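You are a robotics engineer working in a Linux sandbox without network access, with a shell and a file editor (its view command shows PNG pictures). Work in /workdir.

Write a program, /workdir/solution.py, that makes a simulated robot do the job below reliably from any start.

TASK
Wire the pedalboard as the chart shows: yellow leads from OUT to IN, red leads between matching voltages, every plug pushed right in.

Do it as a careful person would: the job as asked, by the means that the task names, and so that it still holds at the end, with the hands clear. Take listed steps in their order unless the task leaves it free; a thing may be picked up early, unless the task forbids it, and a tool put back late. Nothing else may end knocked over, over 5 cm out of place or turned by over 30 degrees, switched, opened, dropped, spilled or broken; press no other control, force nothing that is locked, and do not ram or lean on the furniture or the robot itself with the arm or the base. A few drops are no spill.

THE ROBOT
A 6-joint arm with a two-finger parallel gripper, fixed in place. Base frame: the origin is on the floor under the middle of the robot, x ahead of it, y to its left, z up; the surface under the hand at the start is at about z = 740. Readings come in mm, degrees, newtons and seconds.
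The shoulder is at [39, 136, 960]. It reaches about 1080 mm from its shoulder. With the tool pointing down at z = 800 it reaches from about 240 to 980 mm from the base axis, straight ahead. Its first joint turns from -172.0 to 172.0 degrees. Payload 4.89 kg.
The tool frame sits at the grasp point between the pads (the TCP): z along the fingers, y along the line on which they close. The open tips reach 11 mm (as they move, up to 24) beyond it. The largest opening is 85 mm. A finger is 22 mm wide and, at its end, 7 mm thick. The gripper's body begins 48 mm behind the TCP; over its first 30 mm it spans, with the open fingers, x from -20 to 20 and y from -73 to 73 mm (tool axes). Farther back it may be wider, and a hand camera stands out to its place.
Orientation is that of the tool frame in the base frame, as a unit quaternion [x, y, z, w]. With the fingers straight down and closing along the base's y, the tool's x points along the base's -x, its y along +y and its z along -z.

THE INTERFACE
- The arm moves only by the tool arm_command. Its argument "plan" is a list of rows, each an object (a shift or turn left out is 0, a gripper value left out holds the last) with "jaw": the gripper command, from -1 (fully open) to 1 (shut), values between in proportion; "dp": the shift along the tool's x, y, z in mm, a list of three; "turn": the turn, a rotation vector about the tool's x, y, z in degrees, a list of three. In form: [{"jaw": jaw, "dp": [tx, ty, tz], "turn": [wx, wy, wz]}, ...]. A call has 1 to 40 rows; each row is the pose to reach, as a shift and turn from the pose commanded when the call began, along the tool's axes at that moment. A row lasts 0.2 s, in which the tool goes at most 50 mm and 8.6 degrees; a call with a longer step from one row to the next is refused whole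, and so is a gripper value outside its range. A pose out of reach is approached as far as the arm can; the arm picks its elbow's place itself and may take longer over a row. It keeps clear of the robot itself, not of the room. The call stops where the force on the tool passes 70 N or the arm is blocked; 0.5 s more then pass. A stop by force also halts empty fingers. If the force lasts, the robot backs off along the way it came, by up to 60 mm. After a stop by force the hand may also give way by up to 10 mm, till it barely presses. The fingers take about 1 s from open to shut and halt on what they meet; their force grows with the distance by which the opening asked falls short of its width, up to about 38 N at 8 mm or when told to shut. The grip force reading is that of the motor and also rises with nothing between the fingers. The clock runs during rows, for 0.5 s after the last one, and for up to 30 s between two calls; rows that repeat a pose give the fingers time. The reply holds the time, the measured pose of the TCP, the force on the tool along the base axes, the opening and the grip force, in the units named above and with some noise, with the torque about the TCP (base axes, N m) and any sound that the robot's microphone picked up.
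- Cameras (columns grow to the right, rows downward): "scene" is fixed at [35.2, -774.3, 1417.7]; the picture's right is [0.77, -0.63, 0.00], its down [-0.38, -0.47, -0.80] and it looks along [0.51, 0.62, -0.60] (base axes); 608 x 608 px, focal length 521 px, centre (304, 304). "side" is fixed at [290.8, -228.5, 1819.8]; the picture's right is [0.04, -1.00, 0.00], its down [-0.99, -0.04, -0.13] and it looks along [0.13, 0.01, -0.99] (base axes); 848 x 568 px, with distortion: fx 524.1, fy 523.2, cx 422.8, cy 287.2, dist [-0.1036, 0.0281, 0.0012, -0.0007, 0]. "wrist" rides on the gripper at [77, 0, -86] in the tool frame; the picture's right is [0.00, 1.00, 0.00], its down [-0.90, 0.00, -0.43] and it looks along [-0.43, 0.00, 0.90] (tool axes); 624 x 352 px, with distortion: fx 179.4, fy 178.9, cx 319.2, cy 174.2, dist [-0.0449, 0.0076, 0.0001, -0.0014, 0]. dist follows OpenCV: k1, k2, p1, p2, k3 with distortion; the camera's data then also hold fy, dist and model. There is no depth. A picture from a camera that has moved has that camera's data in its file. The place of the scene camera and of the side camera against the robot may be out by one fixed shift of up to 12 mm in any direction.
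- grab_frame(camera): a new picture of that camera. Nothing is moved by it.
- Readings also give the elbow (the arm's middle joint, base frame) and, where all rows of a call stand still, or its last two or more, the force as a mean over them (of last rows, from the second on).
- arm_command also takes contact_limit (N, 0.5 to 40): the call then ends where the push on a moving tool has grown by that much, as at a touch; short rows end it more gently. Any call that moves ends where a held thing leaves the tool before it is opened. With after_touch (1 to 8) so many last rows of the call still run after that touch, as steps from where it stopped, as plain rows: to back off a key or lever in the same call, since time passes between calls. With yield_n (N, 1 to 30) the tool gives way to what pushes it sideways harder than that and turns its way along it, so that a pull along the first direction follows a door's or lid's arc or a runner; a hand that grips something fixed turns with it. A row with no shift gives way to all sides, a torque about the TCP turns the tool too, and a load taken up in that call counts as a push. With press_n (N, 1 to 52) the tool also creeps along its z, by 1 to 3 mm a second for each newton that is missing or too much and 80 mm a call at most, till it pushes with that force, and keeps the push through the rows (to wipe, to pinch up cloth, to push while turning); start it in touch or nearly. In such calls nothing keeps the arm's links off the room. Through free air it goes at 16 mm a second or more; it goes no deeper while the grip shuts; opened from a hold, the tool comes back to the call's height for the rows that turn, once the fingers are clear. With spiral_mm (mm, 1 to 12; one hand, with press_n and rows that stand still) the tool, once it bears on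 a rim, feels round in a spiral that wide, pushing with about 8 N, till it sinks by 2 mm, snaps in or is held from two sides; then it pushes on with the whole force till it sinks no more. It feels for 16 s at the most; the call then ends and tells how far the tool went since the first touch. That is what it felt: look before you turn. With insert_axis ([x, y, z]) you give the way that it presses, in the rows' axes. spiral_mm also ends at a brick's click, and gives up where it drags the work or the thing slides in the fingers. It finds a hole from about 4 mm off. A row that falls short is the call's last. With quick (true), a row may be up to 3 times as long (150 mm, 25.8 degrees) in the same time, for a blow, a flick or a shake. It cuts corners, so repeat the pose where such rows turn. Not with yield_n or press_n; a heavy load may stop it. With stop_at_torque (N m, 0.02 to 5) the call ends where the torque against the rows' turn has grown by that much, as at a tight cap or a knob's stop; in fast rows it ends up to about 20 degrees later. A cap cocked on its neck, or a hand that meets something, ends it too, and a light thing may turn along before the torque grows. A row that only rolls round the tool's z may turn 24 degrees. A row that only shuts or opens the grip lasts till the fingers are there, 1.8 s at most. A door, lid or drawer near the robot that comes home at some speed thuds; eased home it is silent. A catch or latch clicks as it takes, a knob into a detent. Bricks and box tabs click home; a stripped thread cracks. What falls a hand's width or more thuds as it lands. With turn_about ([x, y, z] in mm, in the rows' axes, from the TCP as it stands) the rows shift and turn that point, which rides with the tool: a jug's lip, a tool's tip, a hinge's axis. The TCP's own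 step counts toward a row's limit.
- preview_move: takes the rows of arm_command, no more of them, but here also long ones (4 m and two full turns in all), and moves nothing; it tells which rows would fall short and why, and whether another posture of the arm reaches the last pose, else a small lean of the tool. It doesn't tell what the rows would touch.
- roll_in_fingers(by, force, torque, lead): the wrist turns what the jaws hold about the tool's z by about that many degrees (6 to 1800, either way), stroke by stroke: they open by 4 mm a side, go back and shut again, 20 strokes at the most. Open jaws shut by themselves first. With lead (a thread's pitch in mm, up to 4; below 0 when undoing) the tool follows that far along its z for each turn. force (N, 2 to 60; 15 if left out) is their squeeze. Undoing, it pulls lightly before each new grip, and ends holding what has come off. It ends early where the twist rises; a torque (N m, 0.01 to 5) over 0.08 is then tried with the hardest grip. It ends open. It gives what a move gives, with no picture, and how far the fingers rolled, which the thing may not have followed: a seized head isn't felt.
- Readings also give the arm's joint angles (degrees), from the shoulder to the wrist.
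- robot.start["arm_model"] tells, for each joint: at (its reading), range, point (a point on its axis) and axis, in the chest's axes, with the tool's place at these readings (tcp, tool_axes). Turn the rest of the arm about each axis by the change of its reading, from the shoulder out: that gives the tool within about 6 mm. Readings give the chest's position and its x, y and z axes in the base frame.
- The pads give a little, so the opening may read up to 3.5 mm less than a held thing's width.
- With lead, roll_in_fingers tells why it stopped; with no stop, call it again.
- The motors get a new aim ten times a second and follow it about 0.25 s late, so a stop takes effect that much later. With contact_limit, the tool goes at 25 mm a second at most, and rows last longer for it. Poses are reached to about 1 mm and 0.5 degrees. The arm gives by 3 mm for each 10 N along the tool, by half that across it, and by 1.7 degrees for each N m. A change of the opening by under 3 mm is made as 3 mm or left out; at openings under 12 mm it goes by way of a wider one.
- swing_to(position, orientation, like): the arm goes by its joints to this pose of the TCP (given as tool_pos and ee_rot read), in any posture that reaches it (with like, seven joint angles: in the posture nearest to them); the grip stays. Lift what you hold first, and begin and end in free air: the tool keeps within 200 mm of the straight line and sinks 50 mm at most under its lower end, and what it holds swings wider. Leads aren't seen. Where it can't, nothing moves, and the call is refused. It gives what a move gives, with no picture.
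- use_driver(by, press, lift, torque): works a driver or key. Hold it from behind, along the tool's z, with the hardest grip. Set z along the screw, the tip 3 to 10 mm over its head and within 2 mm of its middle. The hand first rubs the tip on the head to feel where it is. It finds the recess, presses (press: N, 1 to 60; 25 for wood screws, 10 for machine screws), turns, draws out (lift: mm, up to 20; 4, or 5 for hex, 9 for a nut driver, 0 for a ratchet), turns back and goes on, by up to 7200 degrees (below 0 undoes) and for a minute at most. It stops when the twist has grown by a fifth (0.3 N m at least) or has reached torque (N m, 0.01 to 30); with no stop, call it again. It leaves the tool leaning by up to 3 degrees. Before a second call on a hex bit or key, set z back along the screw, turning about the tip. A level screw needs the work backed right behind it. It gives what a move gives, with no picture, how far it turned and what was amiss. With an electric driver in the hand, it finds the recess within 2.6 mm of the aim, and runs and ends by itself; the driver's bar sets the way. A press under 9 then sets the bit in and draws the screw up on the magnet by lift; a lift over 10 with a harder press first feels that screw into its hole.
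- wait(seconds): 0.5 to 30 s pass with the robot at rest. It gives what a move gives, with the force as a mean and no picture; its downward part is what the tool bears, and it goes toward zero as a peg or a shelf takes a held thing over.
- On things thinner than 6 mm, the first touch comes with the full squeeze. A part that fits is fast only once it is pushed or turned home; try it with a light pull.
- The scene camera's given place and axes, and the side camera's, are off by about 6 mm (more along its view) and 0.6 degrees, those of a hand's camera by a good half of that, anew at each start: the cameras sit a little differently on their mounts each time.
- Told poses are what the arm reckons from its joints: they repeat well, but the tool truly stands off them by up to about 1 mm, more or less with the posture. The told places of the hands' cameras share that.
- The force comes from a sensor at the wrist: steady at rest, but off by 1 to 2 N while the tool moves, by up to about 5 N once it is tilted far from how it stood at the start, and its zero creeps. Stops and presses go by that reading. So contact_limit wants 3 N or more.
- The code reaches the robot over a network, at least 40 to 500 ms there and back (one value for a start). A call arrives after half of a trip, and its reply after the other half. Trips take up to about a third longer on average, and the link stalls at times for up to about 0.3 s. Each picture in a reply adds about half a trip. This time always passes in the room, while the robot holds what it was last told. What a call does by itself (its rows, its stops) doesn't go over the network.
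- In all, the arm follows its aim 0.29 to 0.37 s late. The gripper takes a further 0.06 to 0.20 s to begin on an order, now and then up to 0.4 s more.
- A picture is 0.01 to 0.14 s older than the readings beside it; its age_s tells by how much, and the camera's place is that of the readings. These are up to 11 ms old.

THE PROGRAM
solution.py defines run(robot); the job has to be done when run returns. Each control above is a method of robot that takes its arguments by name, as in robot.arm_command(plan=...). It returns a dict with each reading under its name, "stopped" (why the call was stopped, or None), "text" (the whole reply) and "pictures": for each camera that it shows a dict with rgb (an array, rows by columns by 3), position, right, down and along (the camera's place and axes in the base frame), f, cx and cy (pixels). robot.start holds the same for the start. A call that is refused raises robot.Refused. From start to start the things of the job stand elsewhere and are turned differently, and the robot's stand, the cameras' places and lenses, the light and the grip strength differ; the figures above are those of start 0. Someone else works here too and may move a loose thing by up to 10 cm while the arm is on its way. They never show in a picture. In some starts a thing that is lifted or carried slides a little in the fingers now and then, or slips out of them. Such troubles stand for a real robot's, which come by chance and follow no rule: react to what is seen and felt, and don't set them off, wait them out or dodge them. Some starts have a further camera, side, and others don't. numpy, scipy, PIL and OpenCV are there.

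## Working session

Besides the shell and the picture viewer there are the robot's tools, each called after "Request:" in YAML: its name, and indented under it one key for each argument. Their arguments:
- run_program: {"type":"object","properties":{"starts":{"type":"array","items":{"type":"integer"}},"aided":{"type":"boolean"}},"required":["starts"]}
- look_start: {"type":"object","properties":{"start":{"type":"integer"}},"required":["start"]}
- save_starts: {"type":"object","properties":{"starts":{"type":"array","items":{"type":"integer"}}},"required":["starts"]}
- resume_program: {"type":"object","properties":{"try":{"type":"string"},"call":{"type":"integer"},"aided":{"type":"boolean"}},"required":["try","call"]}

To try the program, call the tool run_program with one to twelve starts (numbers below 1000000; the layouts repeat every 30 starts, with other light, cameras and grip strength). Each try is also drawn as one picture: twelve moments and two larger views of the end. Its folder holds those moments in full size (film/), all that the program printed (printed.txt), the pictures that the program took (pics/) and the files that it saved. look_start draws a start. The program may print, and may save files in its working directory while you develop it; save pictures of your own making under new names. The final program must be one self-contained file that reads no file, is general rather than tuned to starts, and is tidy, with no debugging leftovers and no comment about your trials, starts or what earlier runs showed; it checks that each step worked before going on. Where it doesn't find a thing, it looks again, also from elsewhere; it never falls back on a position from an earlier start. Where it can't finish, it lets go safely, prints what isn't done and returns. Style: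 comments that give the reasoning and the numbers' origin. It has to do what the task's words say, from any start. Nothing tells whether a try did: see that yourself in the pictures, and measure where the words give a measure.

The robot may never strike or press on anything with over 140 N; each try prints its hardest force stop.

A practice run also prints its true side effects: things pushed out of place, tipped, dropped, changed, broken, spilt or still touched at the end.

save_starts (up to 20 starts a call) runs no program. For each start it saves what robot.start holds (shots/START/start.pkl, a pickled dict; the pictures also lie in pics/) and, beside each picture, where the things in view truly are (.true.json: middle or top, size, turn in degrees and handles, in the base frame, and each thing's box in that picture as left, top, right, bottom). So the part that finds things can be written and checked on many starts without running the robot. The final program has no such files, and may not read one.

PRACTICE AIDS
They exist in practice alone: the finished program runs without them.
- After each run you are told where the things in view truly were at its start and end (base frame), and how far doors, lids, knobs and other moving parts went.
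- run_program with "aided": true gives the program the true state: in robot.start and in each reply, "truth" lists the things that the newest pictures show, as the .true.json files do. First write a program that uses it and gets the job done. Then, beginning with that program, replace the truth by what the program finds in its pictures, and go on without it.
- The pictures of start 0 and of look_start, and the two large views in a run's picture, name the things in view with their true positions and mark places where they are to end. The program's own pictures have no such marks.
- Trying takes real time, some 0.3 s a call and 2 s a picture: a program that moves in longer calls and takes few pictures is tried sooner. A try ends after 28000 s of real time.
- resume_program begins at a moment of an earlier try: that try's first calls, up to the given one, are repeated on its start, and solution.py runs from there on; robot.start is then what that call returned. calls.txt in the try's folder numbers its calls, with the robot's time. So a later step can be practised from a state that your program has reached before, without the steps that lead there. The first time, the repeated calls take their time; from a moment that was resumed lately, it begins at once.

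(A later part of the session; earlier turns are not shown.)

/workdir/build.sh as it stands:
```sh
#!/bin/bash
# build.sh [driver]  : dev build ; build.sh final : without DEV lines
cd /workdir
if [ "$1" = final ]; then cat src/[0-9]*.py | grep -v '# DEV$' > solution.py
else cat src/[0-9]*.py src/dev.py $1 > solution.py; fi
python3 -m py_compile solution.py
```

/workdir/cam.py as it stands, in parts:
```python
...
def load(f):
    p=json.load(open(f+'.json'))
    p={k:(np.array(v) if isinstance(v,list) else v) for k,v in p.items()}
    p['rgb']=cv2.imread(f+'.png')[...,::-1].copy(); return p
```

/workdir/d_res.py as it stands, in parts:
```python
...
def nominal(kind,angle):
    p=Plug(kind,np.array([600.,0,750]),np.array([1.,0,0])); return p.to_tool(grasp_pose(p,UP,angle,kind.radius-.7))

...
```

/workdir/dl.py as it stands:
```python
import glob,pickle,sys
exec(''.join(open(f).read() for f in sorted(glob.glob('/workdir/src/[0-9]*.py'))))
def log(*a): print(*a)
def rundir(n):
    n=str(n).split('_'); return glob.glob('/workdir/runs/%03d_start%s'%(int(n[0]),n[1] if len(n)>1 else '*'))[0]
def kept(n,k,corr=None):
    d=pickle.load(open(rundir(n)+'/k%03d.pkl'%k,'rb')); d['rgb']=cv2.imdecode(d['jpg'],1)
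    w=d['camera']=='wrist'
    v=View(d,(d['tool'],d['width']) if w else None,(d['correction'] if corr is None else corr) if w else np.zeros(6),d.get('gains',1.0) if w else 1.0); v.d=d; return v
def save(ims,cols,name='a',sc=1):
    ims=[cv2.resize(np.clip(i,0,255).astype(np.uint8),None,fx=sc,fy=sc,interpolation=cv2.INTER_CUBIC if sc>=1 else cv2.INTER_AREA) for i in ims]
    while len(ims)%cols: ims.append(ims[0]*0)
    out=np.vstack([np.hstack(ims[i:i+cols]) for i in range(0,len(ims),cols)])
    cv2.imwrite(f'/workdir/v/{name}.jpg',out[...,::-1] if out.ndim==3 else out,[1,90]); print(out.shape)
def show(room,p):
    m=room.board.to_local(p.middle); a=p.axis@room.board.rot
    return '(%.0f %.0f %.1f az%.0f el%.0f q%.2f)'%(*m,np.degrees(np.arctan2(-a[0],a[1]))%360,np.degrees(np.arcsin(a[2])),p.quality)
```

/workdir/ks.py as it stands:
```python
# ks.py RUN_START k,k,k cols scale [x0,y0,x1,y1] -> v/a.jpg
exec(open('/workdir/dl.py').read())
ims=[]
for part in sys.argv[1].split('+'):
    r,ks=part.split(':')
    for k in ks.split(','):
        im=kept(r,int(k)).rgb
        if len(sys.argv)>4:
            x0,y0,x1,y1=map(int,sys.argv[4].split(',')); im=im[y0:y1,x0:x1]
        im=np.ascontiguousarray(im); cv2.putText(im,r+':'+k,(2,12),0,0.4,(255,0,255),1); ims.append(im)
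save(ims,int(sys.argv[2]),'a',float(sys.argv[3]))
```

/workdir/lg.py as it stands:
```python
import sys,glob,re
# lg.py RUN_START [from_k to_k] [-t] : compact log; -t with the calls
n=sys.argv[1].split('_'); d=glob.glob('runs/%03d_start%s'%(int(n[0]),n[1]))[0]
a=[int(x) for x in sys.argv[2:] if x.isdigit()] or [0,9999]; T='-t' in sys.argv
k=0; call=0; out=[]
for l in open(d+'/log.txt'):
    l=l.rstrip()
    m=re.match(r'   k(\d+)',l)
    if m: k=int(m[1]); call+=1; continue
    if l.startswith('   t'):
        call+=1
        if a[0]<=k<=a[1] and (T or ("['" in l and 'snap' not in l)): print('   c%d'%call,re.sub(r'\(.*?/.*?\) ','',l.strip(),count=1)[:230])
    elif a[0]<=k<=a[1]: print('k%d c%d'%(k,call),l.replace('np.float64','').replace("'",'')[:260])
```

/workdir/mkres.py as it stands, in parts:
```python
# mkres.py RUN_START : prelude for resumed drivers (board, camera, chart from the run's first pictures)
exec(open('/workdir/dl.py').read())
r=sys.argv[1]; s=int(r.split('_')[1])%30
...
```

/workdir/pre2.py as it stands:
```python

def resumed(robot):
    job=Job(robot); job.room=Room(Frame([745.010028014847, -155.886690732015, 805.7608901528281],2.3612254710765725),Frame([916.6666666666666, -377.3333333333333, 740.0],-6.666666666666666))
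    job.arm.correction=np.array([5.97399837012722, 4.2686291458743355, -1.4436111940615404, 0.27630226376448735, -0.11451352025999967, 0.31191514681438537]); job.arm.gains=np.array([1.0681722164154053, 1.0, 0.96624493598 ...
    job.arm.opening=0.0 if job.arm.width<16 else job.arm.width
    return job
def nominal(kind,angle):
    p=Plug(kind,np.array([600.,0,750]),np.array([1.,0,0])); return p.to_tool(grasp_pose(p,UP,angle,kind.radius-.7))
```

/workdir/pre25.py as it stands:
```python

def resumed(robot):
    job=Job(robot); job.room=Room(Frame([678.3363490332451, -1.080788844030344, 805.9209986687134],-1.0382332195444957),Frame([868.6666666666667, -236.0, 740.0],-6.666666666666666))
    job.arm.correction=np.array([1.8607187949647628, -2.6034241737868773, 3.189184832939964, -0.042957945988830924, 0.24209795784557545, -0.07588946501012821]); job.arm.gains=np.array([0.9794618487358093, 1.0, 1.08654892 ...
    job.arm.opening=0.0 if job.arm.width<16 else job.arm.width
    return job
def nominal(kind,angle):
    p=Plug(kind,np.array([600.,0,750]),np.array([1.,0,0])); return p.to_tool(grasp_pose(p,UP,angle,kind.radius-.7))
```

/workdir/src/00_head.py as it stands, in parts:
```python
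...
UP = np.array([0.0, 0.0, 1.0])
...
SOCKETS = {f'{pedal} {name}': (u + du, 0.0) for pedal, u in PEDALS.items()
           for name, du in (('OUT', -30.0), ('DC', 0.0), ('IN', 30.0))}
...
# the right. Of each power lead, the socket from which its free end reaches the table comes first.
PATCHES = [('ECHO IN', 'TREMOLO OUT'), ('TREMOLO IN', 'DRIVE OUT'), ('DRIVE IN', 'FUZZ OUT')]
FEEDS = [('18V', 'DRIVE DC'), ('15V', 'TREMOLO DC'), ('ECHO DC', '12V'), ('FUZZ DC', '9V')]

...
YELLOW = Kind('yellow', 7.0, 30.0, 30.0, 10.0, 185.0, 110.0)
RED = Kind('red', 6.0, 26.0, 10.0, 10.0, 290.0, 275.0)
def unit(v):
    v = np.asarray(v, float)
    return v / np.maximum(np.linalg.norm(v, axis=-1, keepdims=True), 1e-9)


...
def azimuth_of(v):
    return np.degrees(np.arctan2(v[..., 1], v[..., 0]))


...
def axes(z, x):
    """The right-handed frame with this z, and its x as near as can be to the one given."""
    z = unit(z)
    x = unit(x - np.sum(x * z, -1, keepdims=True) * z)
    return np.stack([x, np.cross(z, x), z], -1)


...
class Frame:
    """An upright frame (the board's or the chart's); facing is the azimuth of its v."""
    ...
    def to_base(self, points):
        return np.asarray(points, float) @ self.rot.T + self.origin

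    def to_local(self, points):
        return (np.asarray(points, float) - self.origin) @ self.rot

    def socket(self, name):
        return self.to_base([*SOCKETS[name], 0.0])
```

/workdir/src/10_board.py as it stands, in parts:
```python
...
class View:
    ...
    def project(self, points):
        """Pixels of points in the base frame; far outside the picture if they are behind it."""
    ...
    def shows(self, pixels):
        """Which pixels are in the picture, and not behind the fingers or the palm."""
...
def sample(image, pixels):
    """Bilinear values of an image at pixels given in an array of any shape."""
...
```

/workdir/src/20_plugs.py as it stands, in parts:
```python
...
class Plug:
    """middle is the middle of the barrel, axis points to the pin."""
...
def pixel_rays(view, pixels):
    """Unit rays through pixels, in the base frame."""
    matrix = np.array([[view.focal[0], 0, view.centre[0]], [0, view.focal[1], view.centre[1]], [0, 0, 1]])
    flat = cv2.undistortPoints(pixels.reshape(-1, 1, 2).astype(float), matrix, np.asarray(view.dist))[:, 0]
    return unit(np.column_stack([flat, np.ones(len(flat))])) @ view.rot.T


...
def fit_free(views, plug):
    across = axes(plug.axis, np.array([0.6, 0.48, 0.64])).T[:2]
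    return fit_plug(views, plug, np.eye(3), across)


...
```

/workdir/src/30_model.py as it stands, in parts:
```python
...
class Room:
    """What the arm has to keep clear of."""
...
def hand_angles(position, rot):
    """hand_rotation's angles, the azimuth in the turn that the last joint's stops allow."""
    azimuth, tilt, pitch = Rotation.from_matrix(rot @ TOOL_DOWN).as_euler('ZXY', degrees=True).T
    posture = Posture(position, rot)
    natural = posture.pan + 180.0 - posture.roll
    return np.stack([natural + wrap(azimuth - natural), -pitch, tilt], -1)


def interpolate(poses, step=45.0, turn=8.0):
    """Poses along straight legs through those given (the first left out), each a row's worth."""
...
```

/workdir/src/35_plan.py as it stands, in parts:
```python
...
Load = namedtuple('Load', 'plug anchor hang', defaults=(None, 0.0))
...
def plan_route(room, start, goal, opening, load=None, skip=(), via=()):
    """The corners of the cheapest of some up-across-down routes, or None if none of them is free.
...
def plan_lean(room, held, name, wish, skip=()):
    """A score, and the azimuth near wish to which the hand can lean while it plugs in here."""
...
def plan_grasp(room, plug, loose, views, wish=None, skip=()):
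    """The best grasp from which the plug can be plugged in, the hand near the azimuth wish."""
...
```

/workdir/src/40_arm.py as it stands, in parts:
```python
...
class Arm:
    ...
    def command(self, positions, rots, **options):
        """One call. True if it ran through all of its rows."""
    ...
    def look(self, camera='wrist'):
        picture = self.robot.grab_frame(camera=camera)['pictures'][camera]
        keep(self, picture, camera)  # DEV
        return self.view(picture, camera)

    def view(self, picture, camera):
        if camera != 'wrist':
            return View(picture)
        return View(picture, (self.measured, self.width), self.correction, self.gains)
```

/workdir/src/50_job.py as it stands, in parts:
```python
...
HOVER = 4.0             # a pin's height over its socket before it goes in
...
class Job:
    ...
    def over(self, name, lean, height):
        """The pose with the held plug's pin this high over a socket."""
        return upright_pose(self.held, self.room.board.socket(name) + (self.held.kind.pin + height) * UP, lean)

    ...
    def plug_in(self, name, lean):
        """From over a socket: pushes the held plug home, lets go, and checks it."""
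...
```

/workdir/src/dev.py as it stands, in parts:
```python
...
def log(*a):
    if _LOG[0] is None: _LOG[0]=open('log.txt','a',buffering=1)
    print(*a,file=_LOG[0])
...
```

View /workdir/v/a.jpg

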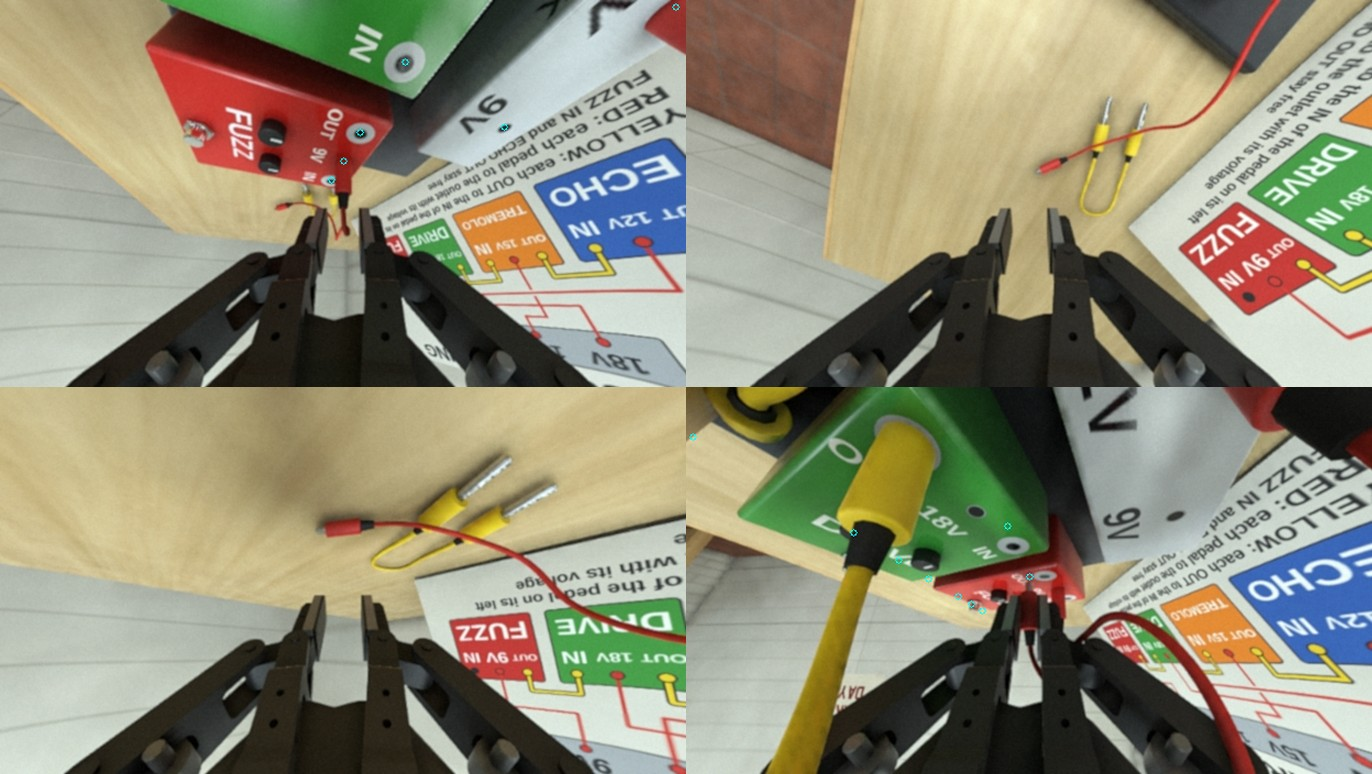

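```bash
cd /workdir && python3 - <<'E'
exec(open('/workdir/dl.py').read()); exec(open('pre2.py').read().replace('job=Job(robot); job.room','room').split('    job.arm.correction')[0].replace('def resumed(robot):','if 1:'))
b=room.board
v=kept('11_2',83)
def hit(v,px,z):
    r=pixel_rays(v,np.array([px],float))[0]; return v.position+r*(z-v.position[2])/r[2]
for n,px in (('DRIVE IN',(1013-686,546-387)),('DRIVE DC',(976-686,512-387)),('9V',(1176-686,516-387)),('FUZZ OUT',(1044-686,577-387))):
    print(n,(hit(v,np.array(px)/1.1,b.origin[2])-b.socket(n)).round())
v=kept('11_2',80); print('plate corner',b.to_local(hit(v,np.array([1250-686,70])/1.1,742)).round())
E
python3 -c "
from PIL import Image
im=Image.open('/workdir/runs/011_start2/film.png'); print(im.size); im.convert('RGB').resize((im.width*3//4,im.height*3//4)).save('/workdir/v/a.jpg')"
```

```text
DRIVE IN [74. 39.  0.]
DRIVE DC [65. 37.  0.]
9V [73. 60.  0.]
FUZZ OUT [86. 39.  0.]
plate corner [207. 113. -64.]
(1280, 1000)
```

View /workdir/v/a.jpg

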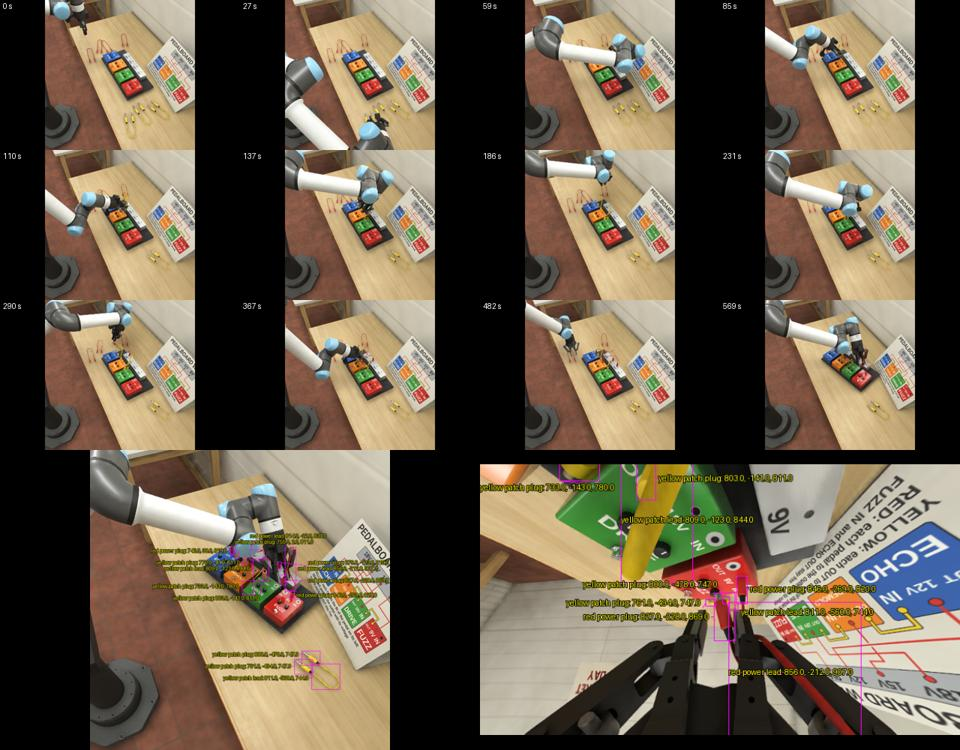

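```bash
cd /workdir && cp pre2.py d_res.py && cat >> d_res.py <<'E'
def run(robot):
    job=resumed(robot); arm=job.arm; room=job.room; board=b=room.board; job.held=nominal(RED,42)
    room.seated={'ECHO IN':YELLOW,'TREMOLO OUT':YELLOW,'DRIVE OUT':YELLOW,'15V':RED,'TREMOLO DC':RED,'ECHO DC':RED,'12V':RED,'FUZZ DC':RED}
    first,name='FUZZ DC','9V'; anchor=room.plug_in(first,RED).tail
    lean = plan_lean(room, job.held, name, azimuth_of(board.socket(name) - anchor))[1]
    via = [board.to_base([SOCKETS[socket][0], 60, 175]) for socket in (first, name)]
    goal=job.over(name,lean,HOVER)
    corners=plan_route(room,arm.pose,goal,12.0,Load(job.held,anchor,0.0),(),via)
    P,R=interpolate([arm.pose,*[c for c in corners[:-1] for _ in range(2)],goal],30.0,8.0)
    log(len(P),[(b.to_local(c[0]).round(),hand_angles(*c).round()) for c in corners])
    arm.look('scene')
    for i in range(0,len(P),4):
        arm.command(P[i:i+4],R[i:i+4]); arm.look('scene'); arm.look()
    print('.')
E
./build.sh d_res.py
```

```text
(no output)
```

Request:
resume_program:
  try: "011_start2"
  call: 304

```text
start 2: the program ran to its end; ended at 552 s after 31 calls; force stops 0; side effects: wk power lead1 a is still touched; wk patch lead2 is still touched; wk power lead1 is still touched; picture: runs/017_start2/film.png
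truly, at the start (base frame, mm): yellow patch lead middle [574.0, -564.0, 744.0]; yellow patch plug middle [578.0, -481.0, 747.0], turned 2.0 degrees; yellow patch plug middle [618.0, -494.0, 747.0], turned 145.0 degrees; yellow patch lead middle [693.0, -537.0, 744.0]; yellow patch plug middle [663.0, -459.0, 747.0], turned 27.0 degrees; yellow patch plug middle [705.0, -454.0, 747.0], turned 170.0 degrees; yellow patch lead middle [811.0, -560.0, 744.0]; yellow patch plug middle [761.0, -494.0, 747.0], turned 42.0 degrees; yellow patch plug middle [800.0, -478.0, 747.0], turned -175.0 degrees; red power lead middle [562.0, 164.0, 742.0]; red power plug middle [529.0, 73.0, 746.0], turned 5.0 degrees; red power plug middle [571.0, 68.0, 746.0], turned 159.0 degrees; red power lead middle [676.0, 233.0, 744.0]; red power plug middle [622.0, 154.0, 746.0], turned 152.0 degrees; red power plug middle [656.0, 138.0, 746.0], turned 158.0 degrees; red power lead middle [721.0, 205.0, 742.0]
truly, at the end (base frame, mm): yellow patch lead middle [771.0, -7.0, 890.0]; yellow patch plug middle [774.0, -33.0, 811.0], turned 33.0 degrees; yellow patch plug middle [757.0, 8.0, 811.0], turned 15.0 degrees; yellow patch lead middle [822.0, -119.0, 837.0]; yellow patch plug middle [814.0, -132.0, 811.0], turned 28.0 degrees; yellow patch plug middle [739.0, -137.0, 778.0], turned -69.0 degrees; yellow patch lead middle [811.0, -560.0, 744.0]; yellow patch plug middle [761.0, -494.0, 747.0], turned 41.0 degrees; yellow patch plug middle [800.0, -478.0, 747.0], turned -175.0 degrees; red power lead middle [861.0, -210.0, 873.0]; red power plug middle [827.0, -243.0, 831.0], turned -125.0 degrees; red power plug middle [864.0, -256.0, 820.0], turned 139.0 degrees; red power lead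 middle [843.0, -15.0, 856.0]; red power plug middle [888.0, -110.0, 819.0], turned -121.0 degrees; red power plug middle [747.0, 36.0, 819.0], turned -148.0 degrees; red power lead middle [818.0, -12.0, 837.0]
.
```

```bash
cd /workdir && head -1 runs/017_start2/log.txt | sed 's/array//g'; python3 lg.py 17_2 -t | grep ' c[0-9]* t' | cut -c1-150; python3 ks.py 17_2:4,6,8,10,12,14,16,18 4 1.0 200,120,560,480
```

```text
40 [(([271.,  19., 101.]), ([180., -35.,   0.])), (([178.,  53., 162.]), ([180., -35.,   0.])), (([158.,  60., 175.]), ([163., -36.,   0.])), (([ 90.,  60., 175.]), ([115., -40.,   0.])), (([ 71.,  79., 142.]), ([ 85., -42.,   0.])), (([71., 79., 42.]), ([ 85., -42.,   0.]))]
   c2 t532 4r  p [751.8, -501.3, 858.5] F [0.1, -0.2, -0.2] w 12.0
   c5 t534 4r  p [762.5, -468.2, 880.3] F [-0.3, -0.5, 0.7] w 12.0
   c8 t536 4r  p [773.0, -434.1, 901.5] F [0.5, -0.2, 0.4] w 12.0
   c11 t538 4r  p [790.7, -378.6, 937.2] F [-0.6, 0.4, 1.0] w 12.0
   c14 t540 4r  p [808.4, -325.6, 969.9] F [-0.8, -1.7, -6.7] w 12.0
   c17 t543 4r  p [812.0, -304.1, 975.0] F [-0.2, -7.1, -17.3] w 12.0
   c20 t545 4r  p [810.0, -264.6, 977.4] F [-0.6, -7.8, -14.6] w 12.0
   c23 t547 4r  p [814.1, -240.2, 969.3] F [0.0, -8.0, -14.4] w 12.0
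   c26 t549 4r  p [828.2, -221.5, 951.9] F [0.4, 1.0, 0.7] w 12.0
   c29 t551 4r  p [828.7, -223.3, 847.4] F [-0.1, 0.8, 0.6] w 12.0
(720, 1440, 3)
```

View /workdir/v/a.jpg

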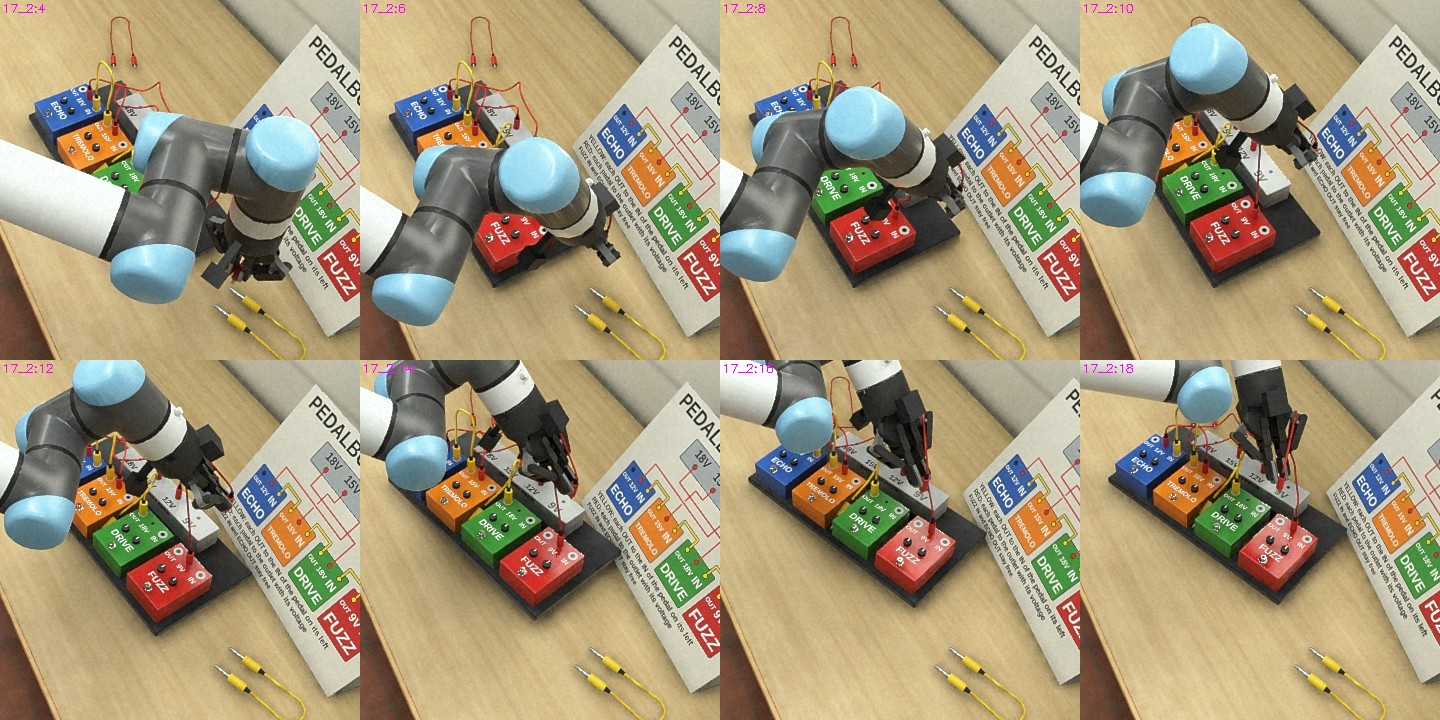

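```bash
cd /workdir
cat t6.py | head -50; python3 - <<'E'
import json,collections
c=collections.Counter()
for s in range(30):
    d=json.load(open(f'/workdir/shots/{s}/pics/000_scene.true.json')); c.update(t['name'] for t in d['things'])
print(c)
E
```

```text
exec(open('dl.py').read())
import time
B=pickle.load(open('boards.pkl','rb'))
for s in range(int(sys.argv[1]),30,2):
    o,f,co,cf=B[s]; o=o.copy(); o[2]=805.5; room=Room(Frame(o,f),Frame(co,cf)); b=room.board
    for p in PATCHES:
        for n in p: room.seated[n]=YELLOW
    now=(np.array([417.,191,1075]),hand_rotation(180,0)); out=[]
    t0=time.time(); v=plan_view(room,b.to_base([-340,-40,-60]),240,24,now,lambda s:-3*s[:,2]); t1=time.time()
    r=plan_route(room,now,v,24); t2=time.time()
    for first,second in FEEDS:
        t3=time.time(); laid=plan_laying(room,first,[],[]); t4=time.time()
        if laid is None: out.append('NOLAY'); continue
        g=plan_grasp(room,laid,[],[])
        p=Plug(RED,np.array([600.,0,750]),np.array([1.,0,0])); held=p.to_tool(grasp_pose(p,UP,42,5.3))
        sc,lean=plan_lean(room,held,first,azimuth_of(-laid.axis))
        way=plan_drag(room,held,laid,upright_pose(held,b.socket(first)+14*UP,lean))
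        sl=hand_angles(*way[0])[0]-f if way else -999
        if way:
            st=shifted(grasp_pose(Plug(RED,b.to_base([-300,0,-60]),b.u),UP,42,5.3),320*UP)
            sides=np.sign(b.to_local([st[0],laid.middle])[:,0])
            r=plan_route(room,st,way[0],12,Load(held,None,275),(),[b.to_base([230*x,-60,325]) for x in sides if sides[0]!=sides[1]])
            if not r: sl=-888
        room.seated[first]=RED
        held=laid.to_tool(g.pose); anchor=room.plug_in(first,RED).tail
        sc2,lean2=plan_lean(room,held,second,azimuth_of(b.socket(second)-anchor))
        cur=shifted(g.pose,70*UP-15*laid.axis); ok=''
        r=plan_route(room,cur,upright_pose(held,b.socket(second)+14*UP,lean2),12,Load(held,anchor),(),[b.to_base([SOCKETS[x][0],60,175]) for x in (first,second)]); ok=len(r) if r else 'X'
        room.seated[second]=RED
        out.append('%3d a%2d l%3d s%4d l%3d %s'%((azimuth_of(laid.axis)-f)%360,round(np.degrees(np.arccos(held.axis[2]))),lean-f,sl,lean2-f,ok))
    print(s,' | '.join(out), '%.1f %.1f %.1f'%(t1-t0,t2-t1,t4-t3) if s==0 else '')
Counter({'yellow patch plug': 180, 'red power plug': 120, 'yellow patch lead': 90, 'red power lead': 90})
```

```bash
cd /workdir && python3 - <<'E'
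exec(open('dl.py').read())
import json,collections
c=collections.Counter()
for s in range(30):
    for f in glob.glob(f'shots/{s}/pics/*true.json'):
        d=json.load(open(f)); c.update(t['name'] for t in d['things'])
print(c)
B=pickle.load(open('boards.pkl','rb')); L={}
for s in range(30):
    o,f,co,cf=B[s]; o=o.copy(); o[2]=805.5; room=Room(Frame(o,f),Frame(co,cf)); b=room.board
    plugs={}
    for fn in glob.glob(f'shots/{s}/pics/*true.json'):
        T=json.load(open(fn))['things']
        for t in T:
            if t['name'].endswith('lead'):
                kind=YELLOW if t['name'][0]=='y' else RED
                P=[np.array(p['centre']) for p in T if p['name'].endswith('plug') and p['name'][0]==t['name'][0]]
                pair=[]
                for p in P:
                    d=[np.linalg.norm(p-np.array(c)) for c in t['corners']]
                    if min(d)<(36 if kind is YELLOW else 25):
                        ax=unit((p-np.array(t['corners'][np.argmin(d)]))*(1,1,0)); pair.append(Plug(kind,p-ax*(10 if kind is YELLOW else 0),ax))
                if pair and len(pair)>=len(plugs.get(tuple(t['centre']),[])): plugs[tuple(t['centre'])]=pair
    L[s]=list(plugs.values()); out=[]
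    for pair in L[s]:
        g=[plan_grasp(room,p,[],[]) for p in pair]
        if not any(g): out.append((pair[0].kind.colour,len(pair),pair[0].middle[:2].round().tolist(),round(azimuth_of(pair[0].axis))))
    print(s,o[:2].round(),round(f),len(L[s]),out)
pickle.dump({s:[[(p.kind.colour,p.middle,p.axis) for p in pair] for pair in v] for s,v in L.items()},open('leads.pkl','wb'))
E
```

```text
Counter({'yellow patch plug': 540, 'red power plug': 360, 'yellow patch lead': 270, 'red power lead': 270})
0 [ 524. -157.] -1 5 []
1 [620. -51.] 10 5 []
2 [ 751. -155.] 1 5 [('yellow', 2, [765.0, -503.0], 112)]
3 [ 767. -101.] 0 5 [('yellow', 2, [789.0, -449.0], 97)]
4 [ 593. -171.] 1 5 []
5 [673. -13.] -9 5 [('yellow', 2, [768.0, -357.0], 102)]
6 [ 665. -192.] -10 5 [('yellow', 2, [697.0, -533.0], 101), ('yellow', 2, [777.0, -544.0], 87)]
7 [ 617. -173.] 1 5 [('yellow', 2, [724.0, -469.0], 95)]
8 [697.   3.] 6 5 []
9 [ 625. -144.] 0 5 []
10 [ 540. -208.] 6 5 [('yellow', 2, [644.0, -536.0], 104)]
11 [ 708. -104.] 6 5 [('yellow', 2, [814.0, -427.0], 83)]
12 [ 705. -200.] 0 5 [('yellow', 2, [621.0, -532.0], 108), ('yellow', 2, [768.0, -501.0], 69)]
13 [ 649. -189.] 3 5 [('yellow', 2, [720.0, -512.0], 85)]
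14 [ 764. -139.] -7 5 []
15 [ 713. -213.] 1 5 [('yellow', 2, [693.0, -548.0], 92), ('yellow', 2, [800.0, -539.0], 85)]
16 [665. -67.] -3 5 [('yellow', 2, [781.0, -398.0], 119)]
17 [ 668. -155.] 6 5 [('yellow', 2, [781.0, -453.0], 95)]
18 [732. -96.] 2 5 [('yellow', 2, [724.0, -431.0], 116), ('yellow', 2, [866.0, -420.0], 90)]
19 [609.   5.] 3 5 []
20 [ 620. -109.] 10 5 []
21 [577. -51.] -9 5 []
22 [599. -64.] 2 5 []
23 [636. -13.] -4 5 []
24 [620. -99.] 4 5 []
25 [681.   8.] 0 5 []
26 [716. -51.] 8 5 []
27 [ 572. -112.] 6 5 [('yellow', 2, [713.0, -429.0], 111)]
28 [703. -27.] -1 5 []
29 [711.   3.] -1 5 []
```

```bash
cd /workdir
cat > t7.py <<'E'
exec(open('dl.py').read())
import re
def rim_points(view, plug):
    """Points on the barrel's outline, and the outward direction at each."""
    half, r = plug.kind.barrel / 2, plug.kind.radius
    frame = axes(plug.axis, view.position - plug.middle)
    behind = np.sign((view.position - plug.middle) @ plug.axis)
    side = np.arccos(r / np.linalg.norm(np.cross(view.position - plug.middle, plug.axis)))
    spots = [(s * side, z, 0) for s in (-1, 1) for z in np.linspace(4 - half, half - 4, 8)]
    spots += [(a + (np.pi if behind>0 else 0), half, 1) for a in np.radians([-45,-30,-15,15,30,45])]
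    spots += [(a + (np.pi if behind<0 else 0), -half, 1) for a in np.radians([-65,-55,55,65])]
    a, z, end = np.array(spots).T
    ring = lambda a: plug.middle + np.stack([r*np.cos(a), r*np.sin(a), z], 1) @ frame.T
    px = view.project(ring(a))
    tang = np.where(end[:, None] > 0, view.project(ring(a + 0.01)), view.project(ring(a) + 0.1 * plug.axis)) - px
    n = unit(tang[:, ::-1] * (1, -1))
    n *= np.sign(np.sum(n * (px - view.project(plug.middle)), 1))[:, None]
    return px, n
def refine(view, plug, prior=None):
    across = axes(plug.axis, view.position - plug.middle).T[:2]
    def posed(x): return Plug(plug.kind, plug.middle + x[:3], unit(plug.axis + x[3:] @ across / 20))
    x=np.zeros(5); t=np.arange(-3,3.01,.25)
    for it in range(4):
        px,n=rim_points(view,posed(x))
        prof=sample(view.rgb,px[:,None]+t[:,None]*n[:,None])
        fg,bg=prof[:,:4].mean(1),prof[:,-4:].mean(1); d=fg-bg; c=np.linalg.norm(d,axis=1)
        al=np.einsum('ntc,nc->nt',prof-bg[:,None],d)/(c[:,None]**2+1)
        e=px+n*((al.mean(1)-.5)*len(t)*.25)[:,None]
        w=np.minimum(c/100,1)*view.shows(px)
        def f(x):
            p=posed(x); r=w*np.sum((rim_points(view,p)[0]-e)*n,1)
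            return np.concatenate([r,[prior*(p.axis@unit((view.position-p.middle)*(1,1,0)*0+FW))]]) if prior else r
        s=least_squares(f,x,loss='soft_l1',f_scale=.3); x=s.x
    return posed(x), np.sqrt(np.mean(s.fun**2))
if __name__=='__main__':
    exec(open('pre25.py').read().replace('job=Job(robot); job.room','room').split('    job.arm.correction')[0].replace('def resumed(robot):','if 1:'))
    b=room.board; FW=b.v
    rows=[l for l in open('runs/015_start25/log.txt') if l.startswith('T')]
    for k,l in list(enumerate(rows,1))[:13]:
        c=b.socket('ECHO IN')+b.rot@np.array(re.search(r'c-hole \[(.*?)\]',l)[1].split(),float)
        v=kept('15_25',k); p0=fit_free([v],Plug(YELLOW,c+10*UP,-UP)); out=[]
        for p,r in ((p0,0),refine(v,p0),refine(v,p0,10)):
            out.append('%s %s %.2f'%(((p.middle+10*p.axis-c)@b.rot).round(1),np.degrees(p.axis@b.rot)[:2].round(0),r))
        print(k,re.search(r'tilt (\d+)',l)[1],' | '.join(out))
E
python3 t7.py
```

```text
1 10 [-3.2  6.9 -5.5] [8. 4.] 0.00 | [-2.5  4.4 -4.6] [12. -3.] 0.15 | [-2.5  4.3 -4.4] [11. -1.] 0.15
2 11 [-2.3  9.3 -7.1] [12. -3.] 0.00 | [-0.8  3.3 -4.2] [13. -6.] 0.24 | [-0.8  3.5 -4.1] [11. -1.] 0.25
3 11 [-1.4  5.9 -3.1] [11.  1.] 0.00 | [-0.8  3.4 -2.7] [12. -1.] 0.14 | [-0.8  3.5 -2.7] [11. -0.] 0.14
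4 10 [-2.6  9.6 -6.4] [10.  3.] 0.00 | [-0.7  2.8 -3.2] [13. -6.] 0.15 | [-0.9  3.1 -3.1] [11. -1.] 0.16
5 11 [-3.5 10.2 -7.7] [11. -0.] 0.00 | [-1.2  2.2 -3.1] [13. -5.] 0.24 | [-1.3  2.5 -3. ] [11. -1.] 0.25
6 11 [-2.6  6.8 -3.9] [11. -1.] 0.00 | [-1.4  2.2 -2. ] [11. -2.] 0.18 | [-1.5  2.4 -2. ] [11. -0.] 0.18
7 10 [-3.   9.2 -4.5] [9. 1.] 0.00 | [-2.   5.2 -3.4] [9. 1.] 0.21 | [-2.   5.1 -3.4] [10.  0.] 0.21
8 4 [-3.5  9.6 -5.8] [ 5. -1.] 0.00 | [-1.3  2.6 -3.4] [ 6. -5.] 0.24 | [-1.5  3.  -3.3] [ 5. -1.] 0.24
9 1 [-3.4  9.  -5.8] [ 3. -2.] 0.00 | [-3.   8.  -6.6] [2. 1.] 0.15 | [-2.9  7.8 -6.5] [3. 0.] 0.14
10 1 [-3.1  8.7 -5.5] [ 1. -4.] 0.00 | [-0.9  3.4 -3.3] [ 2. -4.] 0.15 | [-1.   3.7 -3.4] [ 1. -1.] 0.16
11 2 [-3.6 10.6 -5.6] [2. 1.] 0.00 | [-1.4  3.5 -2.8] [ 3. -2.] 0.23 | [-1.4  3.6 -2.8] [ 3. -0.] 0.23
12 2 [-3.   9.1 -5.4] [ 2. -1.] 0.00 | [-1.2  3.1 -3.4] [ 3. -4.] 0.17 | [-1.3  3.5 -3.4] [ 2. -1.] 0.17
13 2 [ -4.5  17.  -15. ] [ 3. -4.] 0.00 | [-0.4 -0.9 -0.8] [-1.  7.] 0.24 | [-0.7  0.9 -2.7] [0. 3.] 0.27
```

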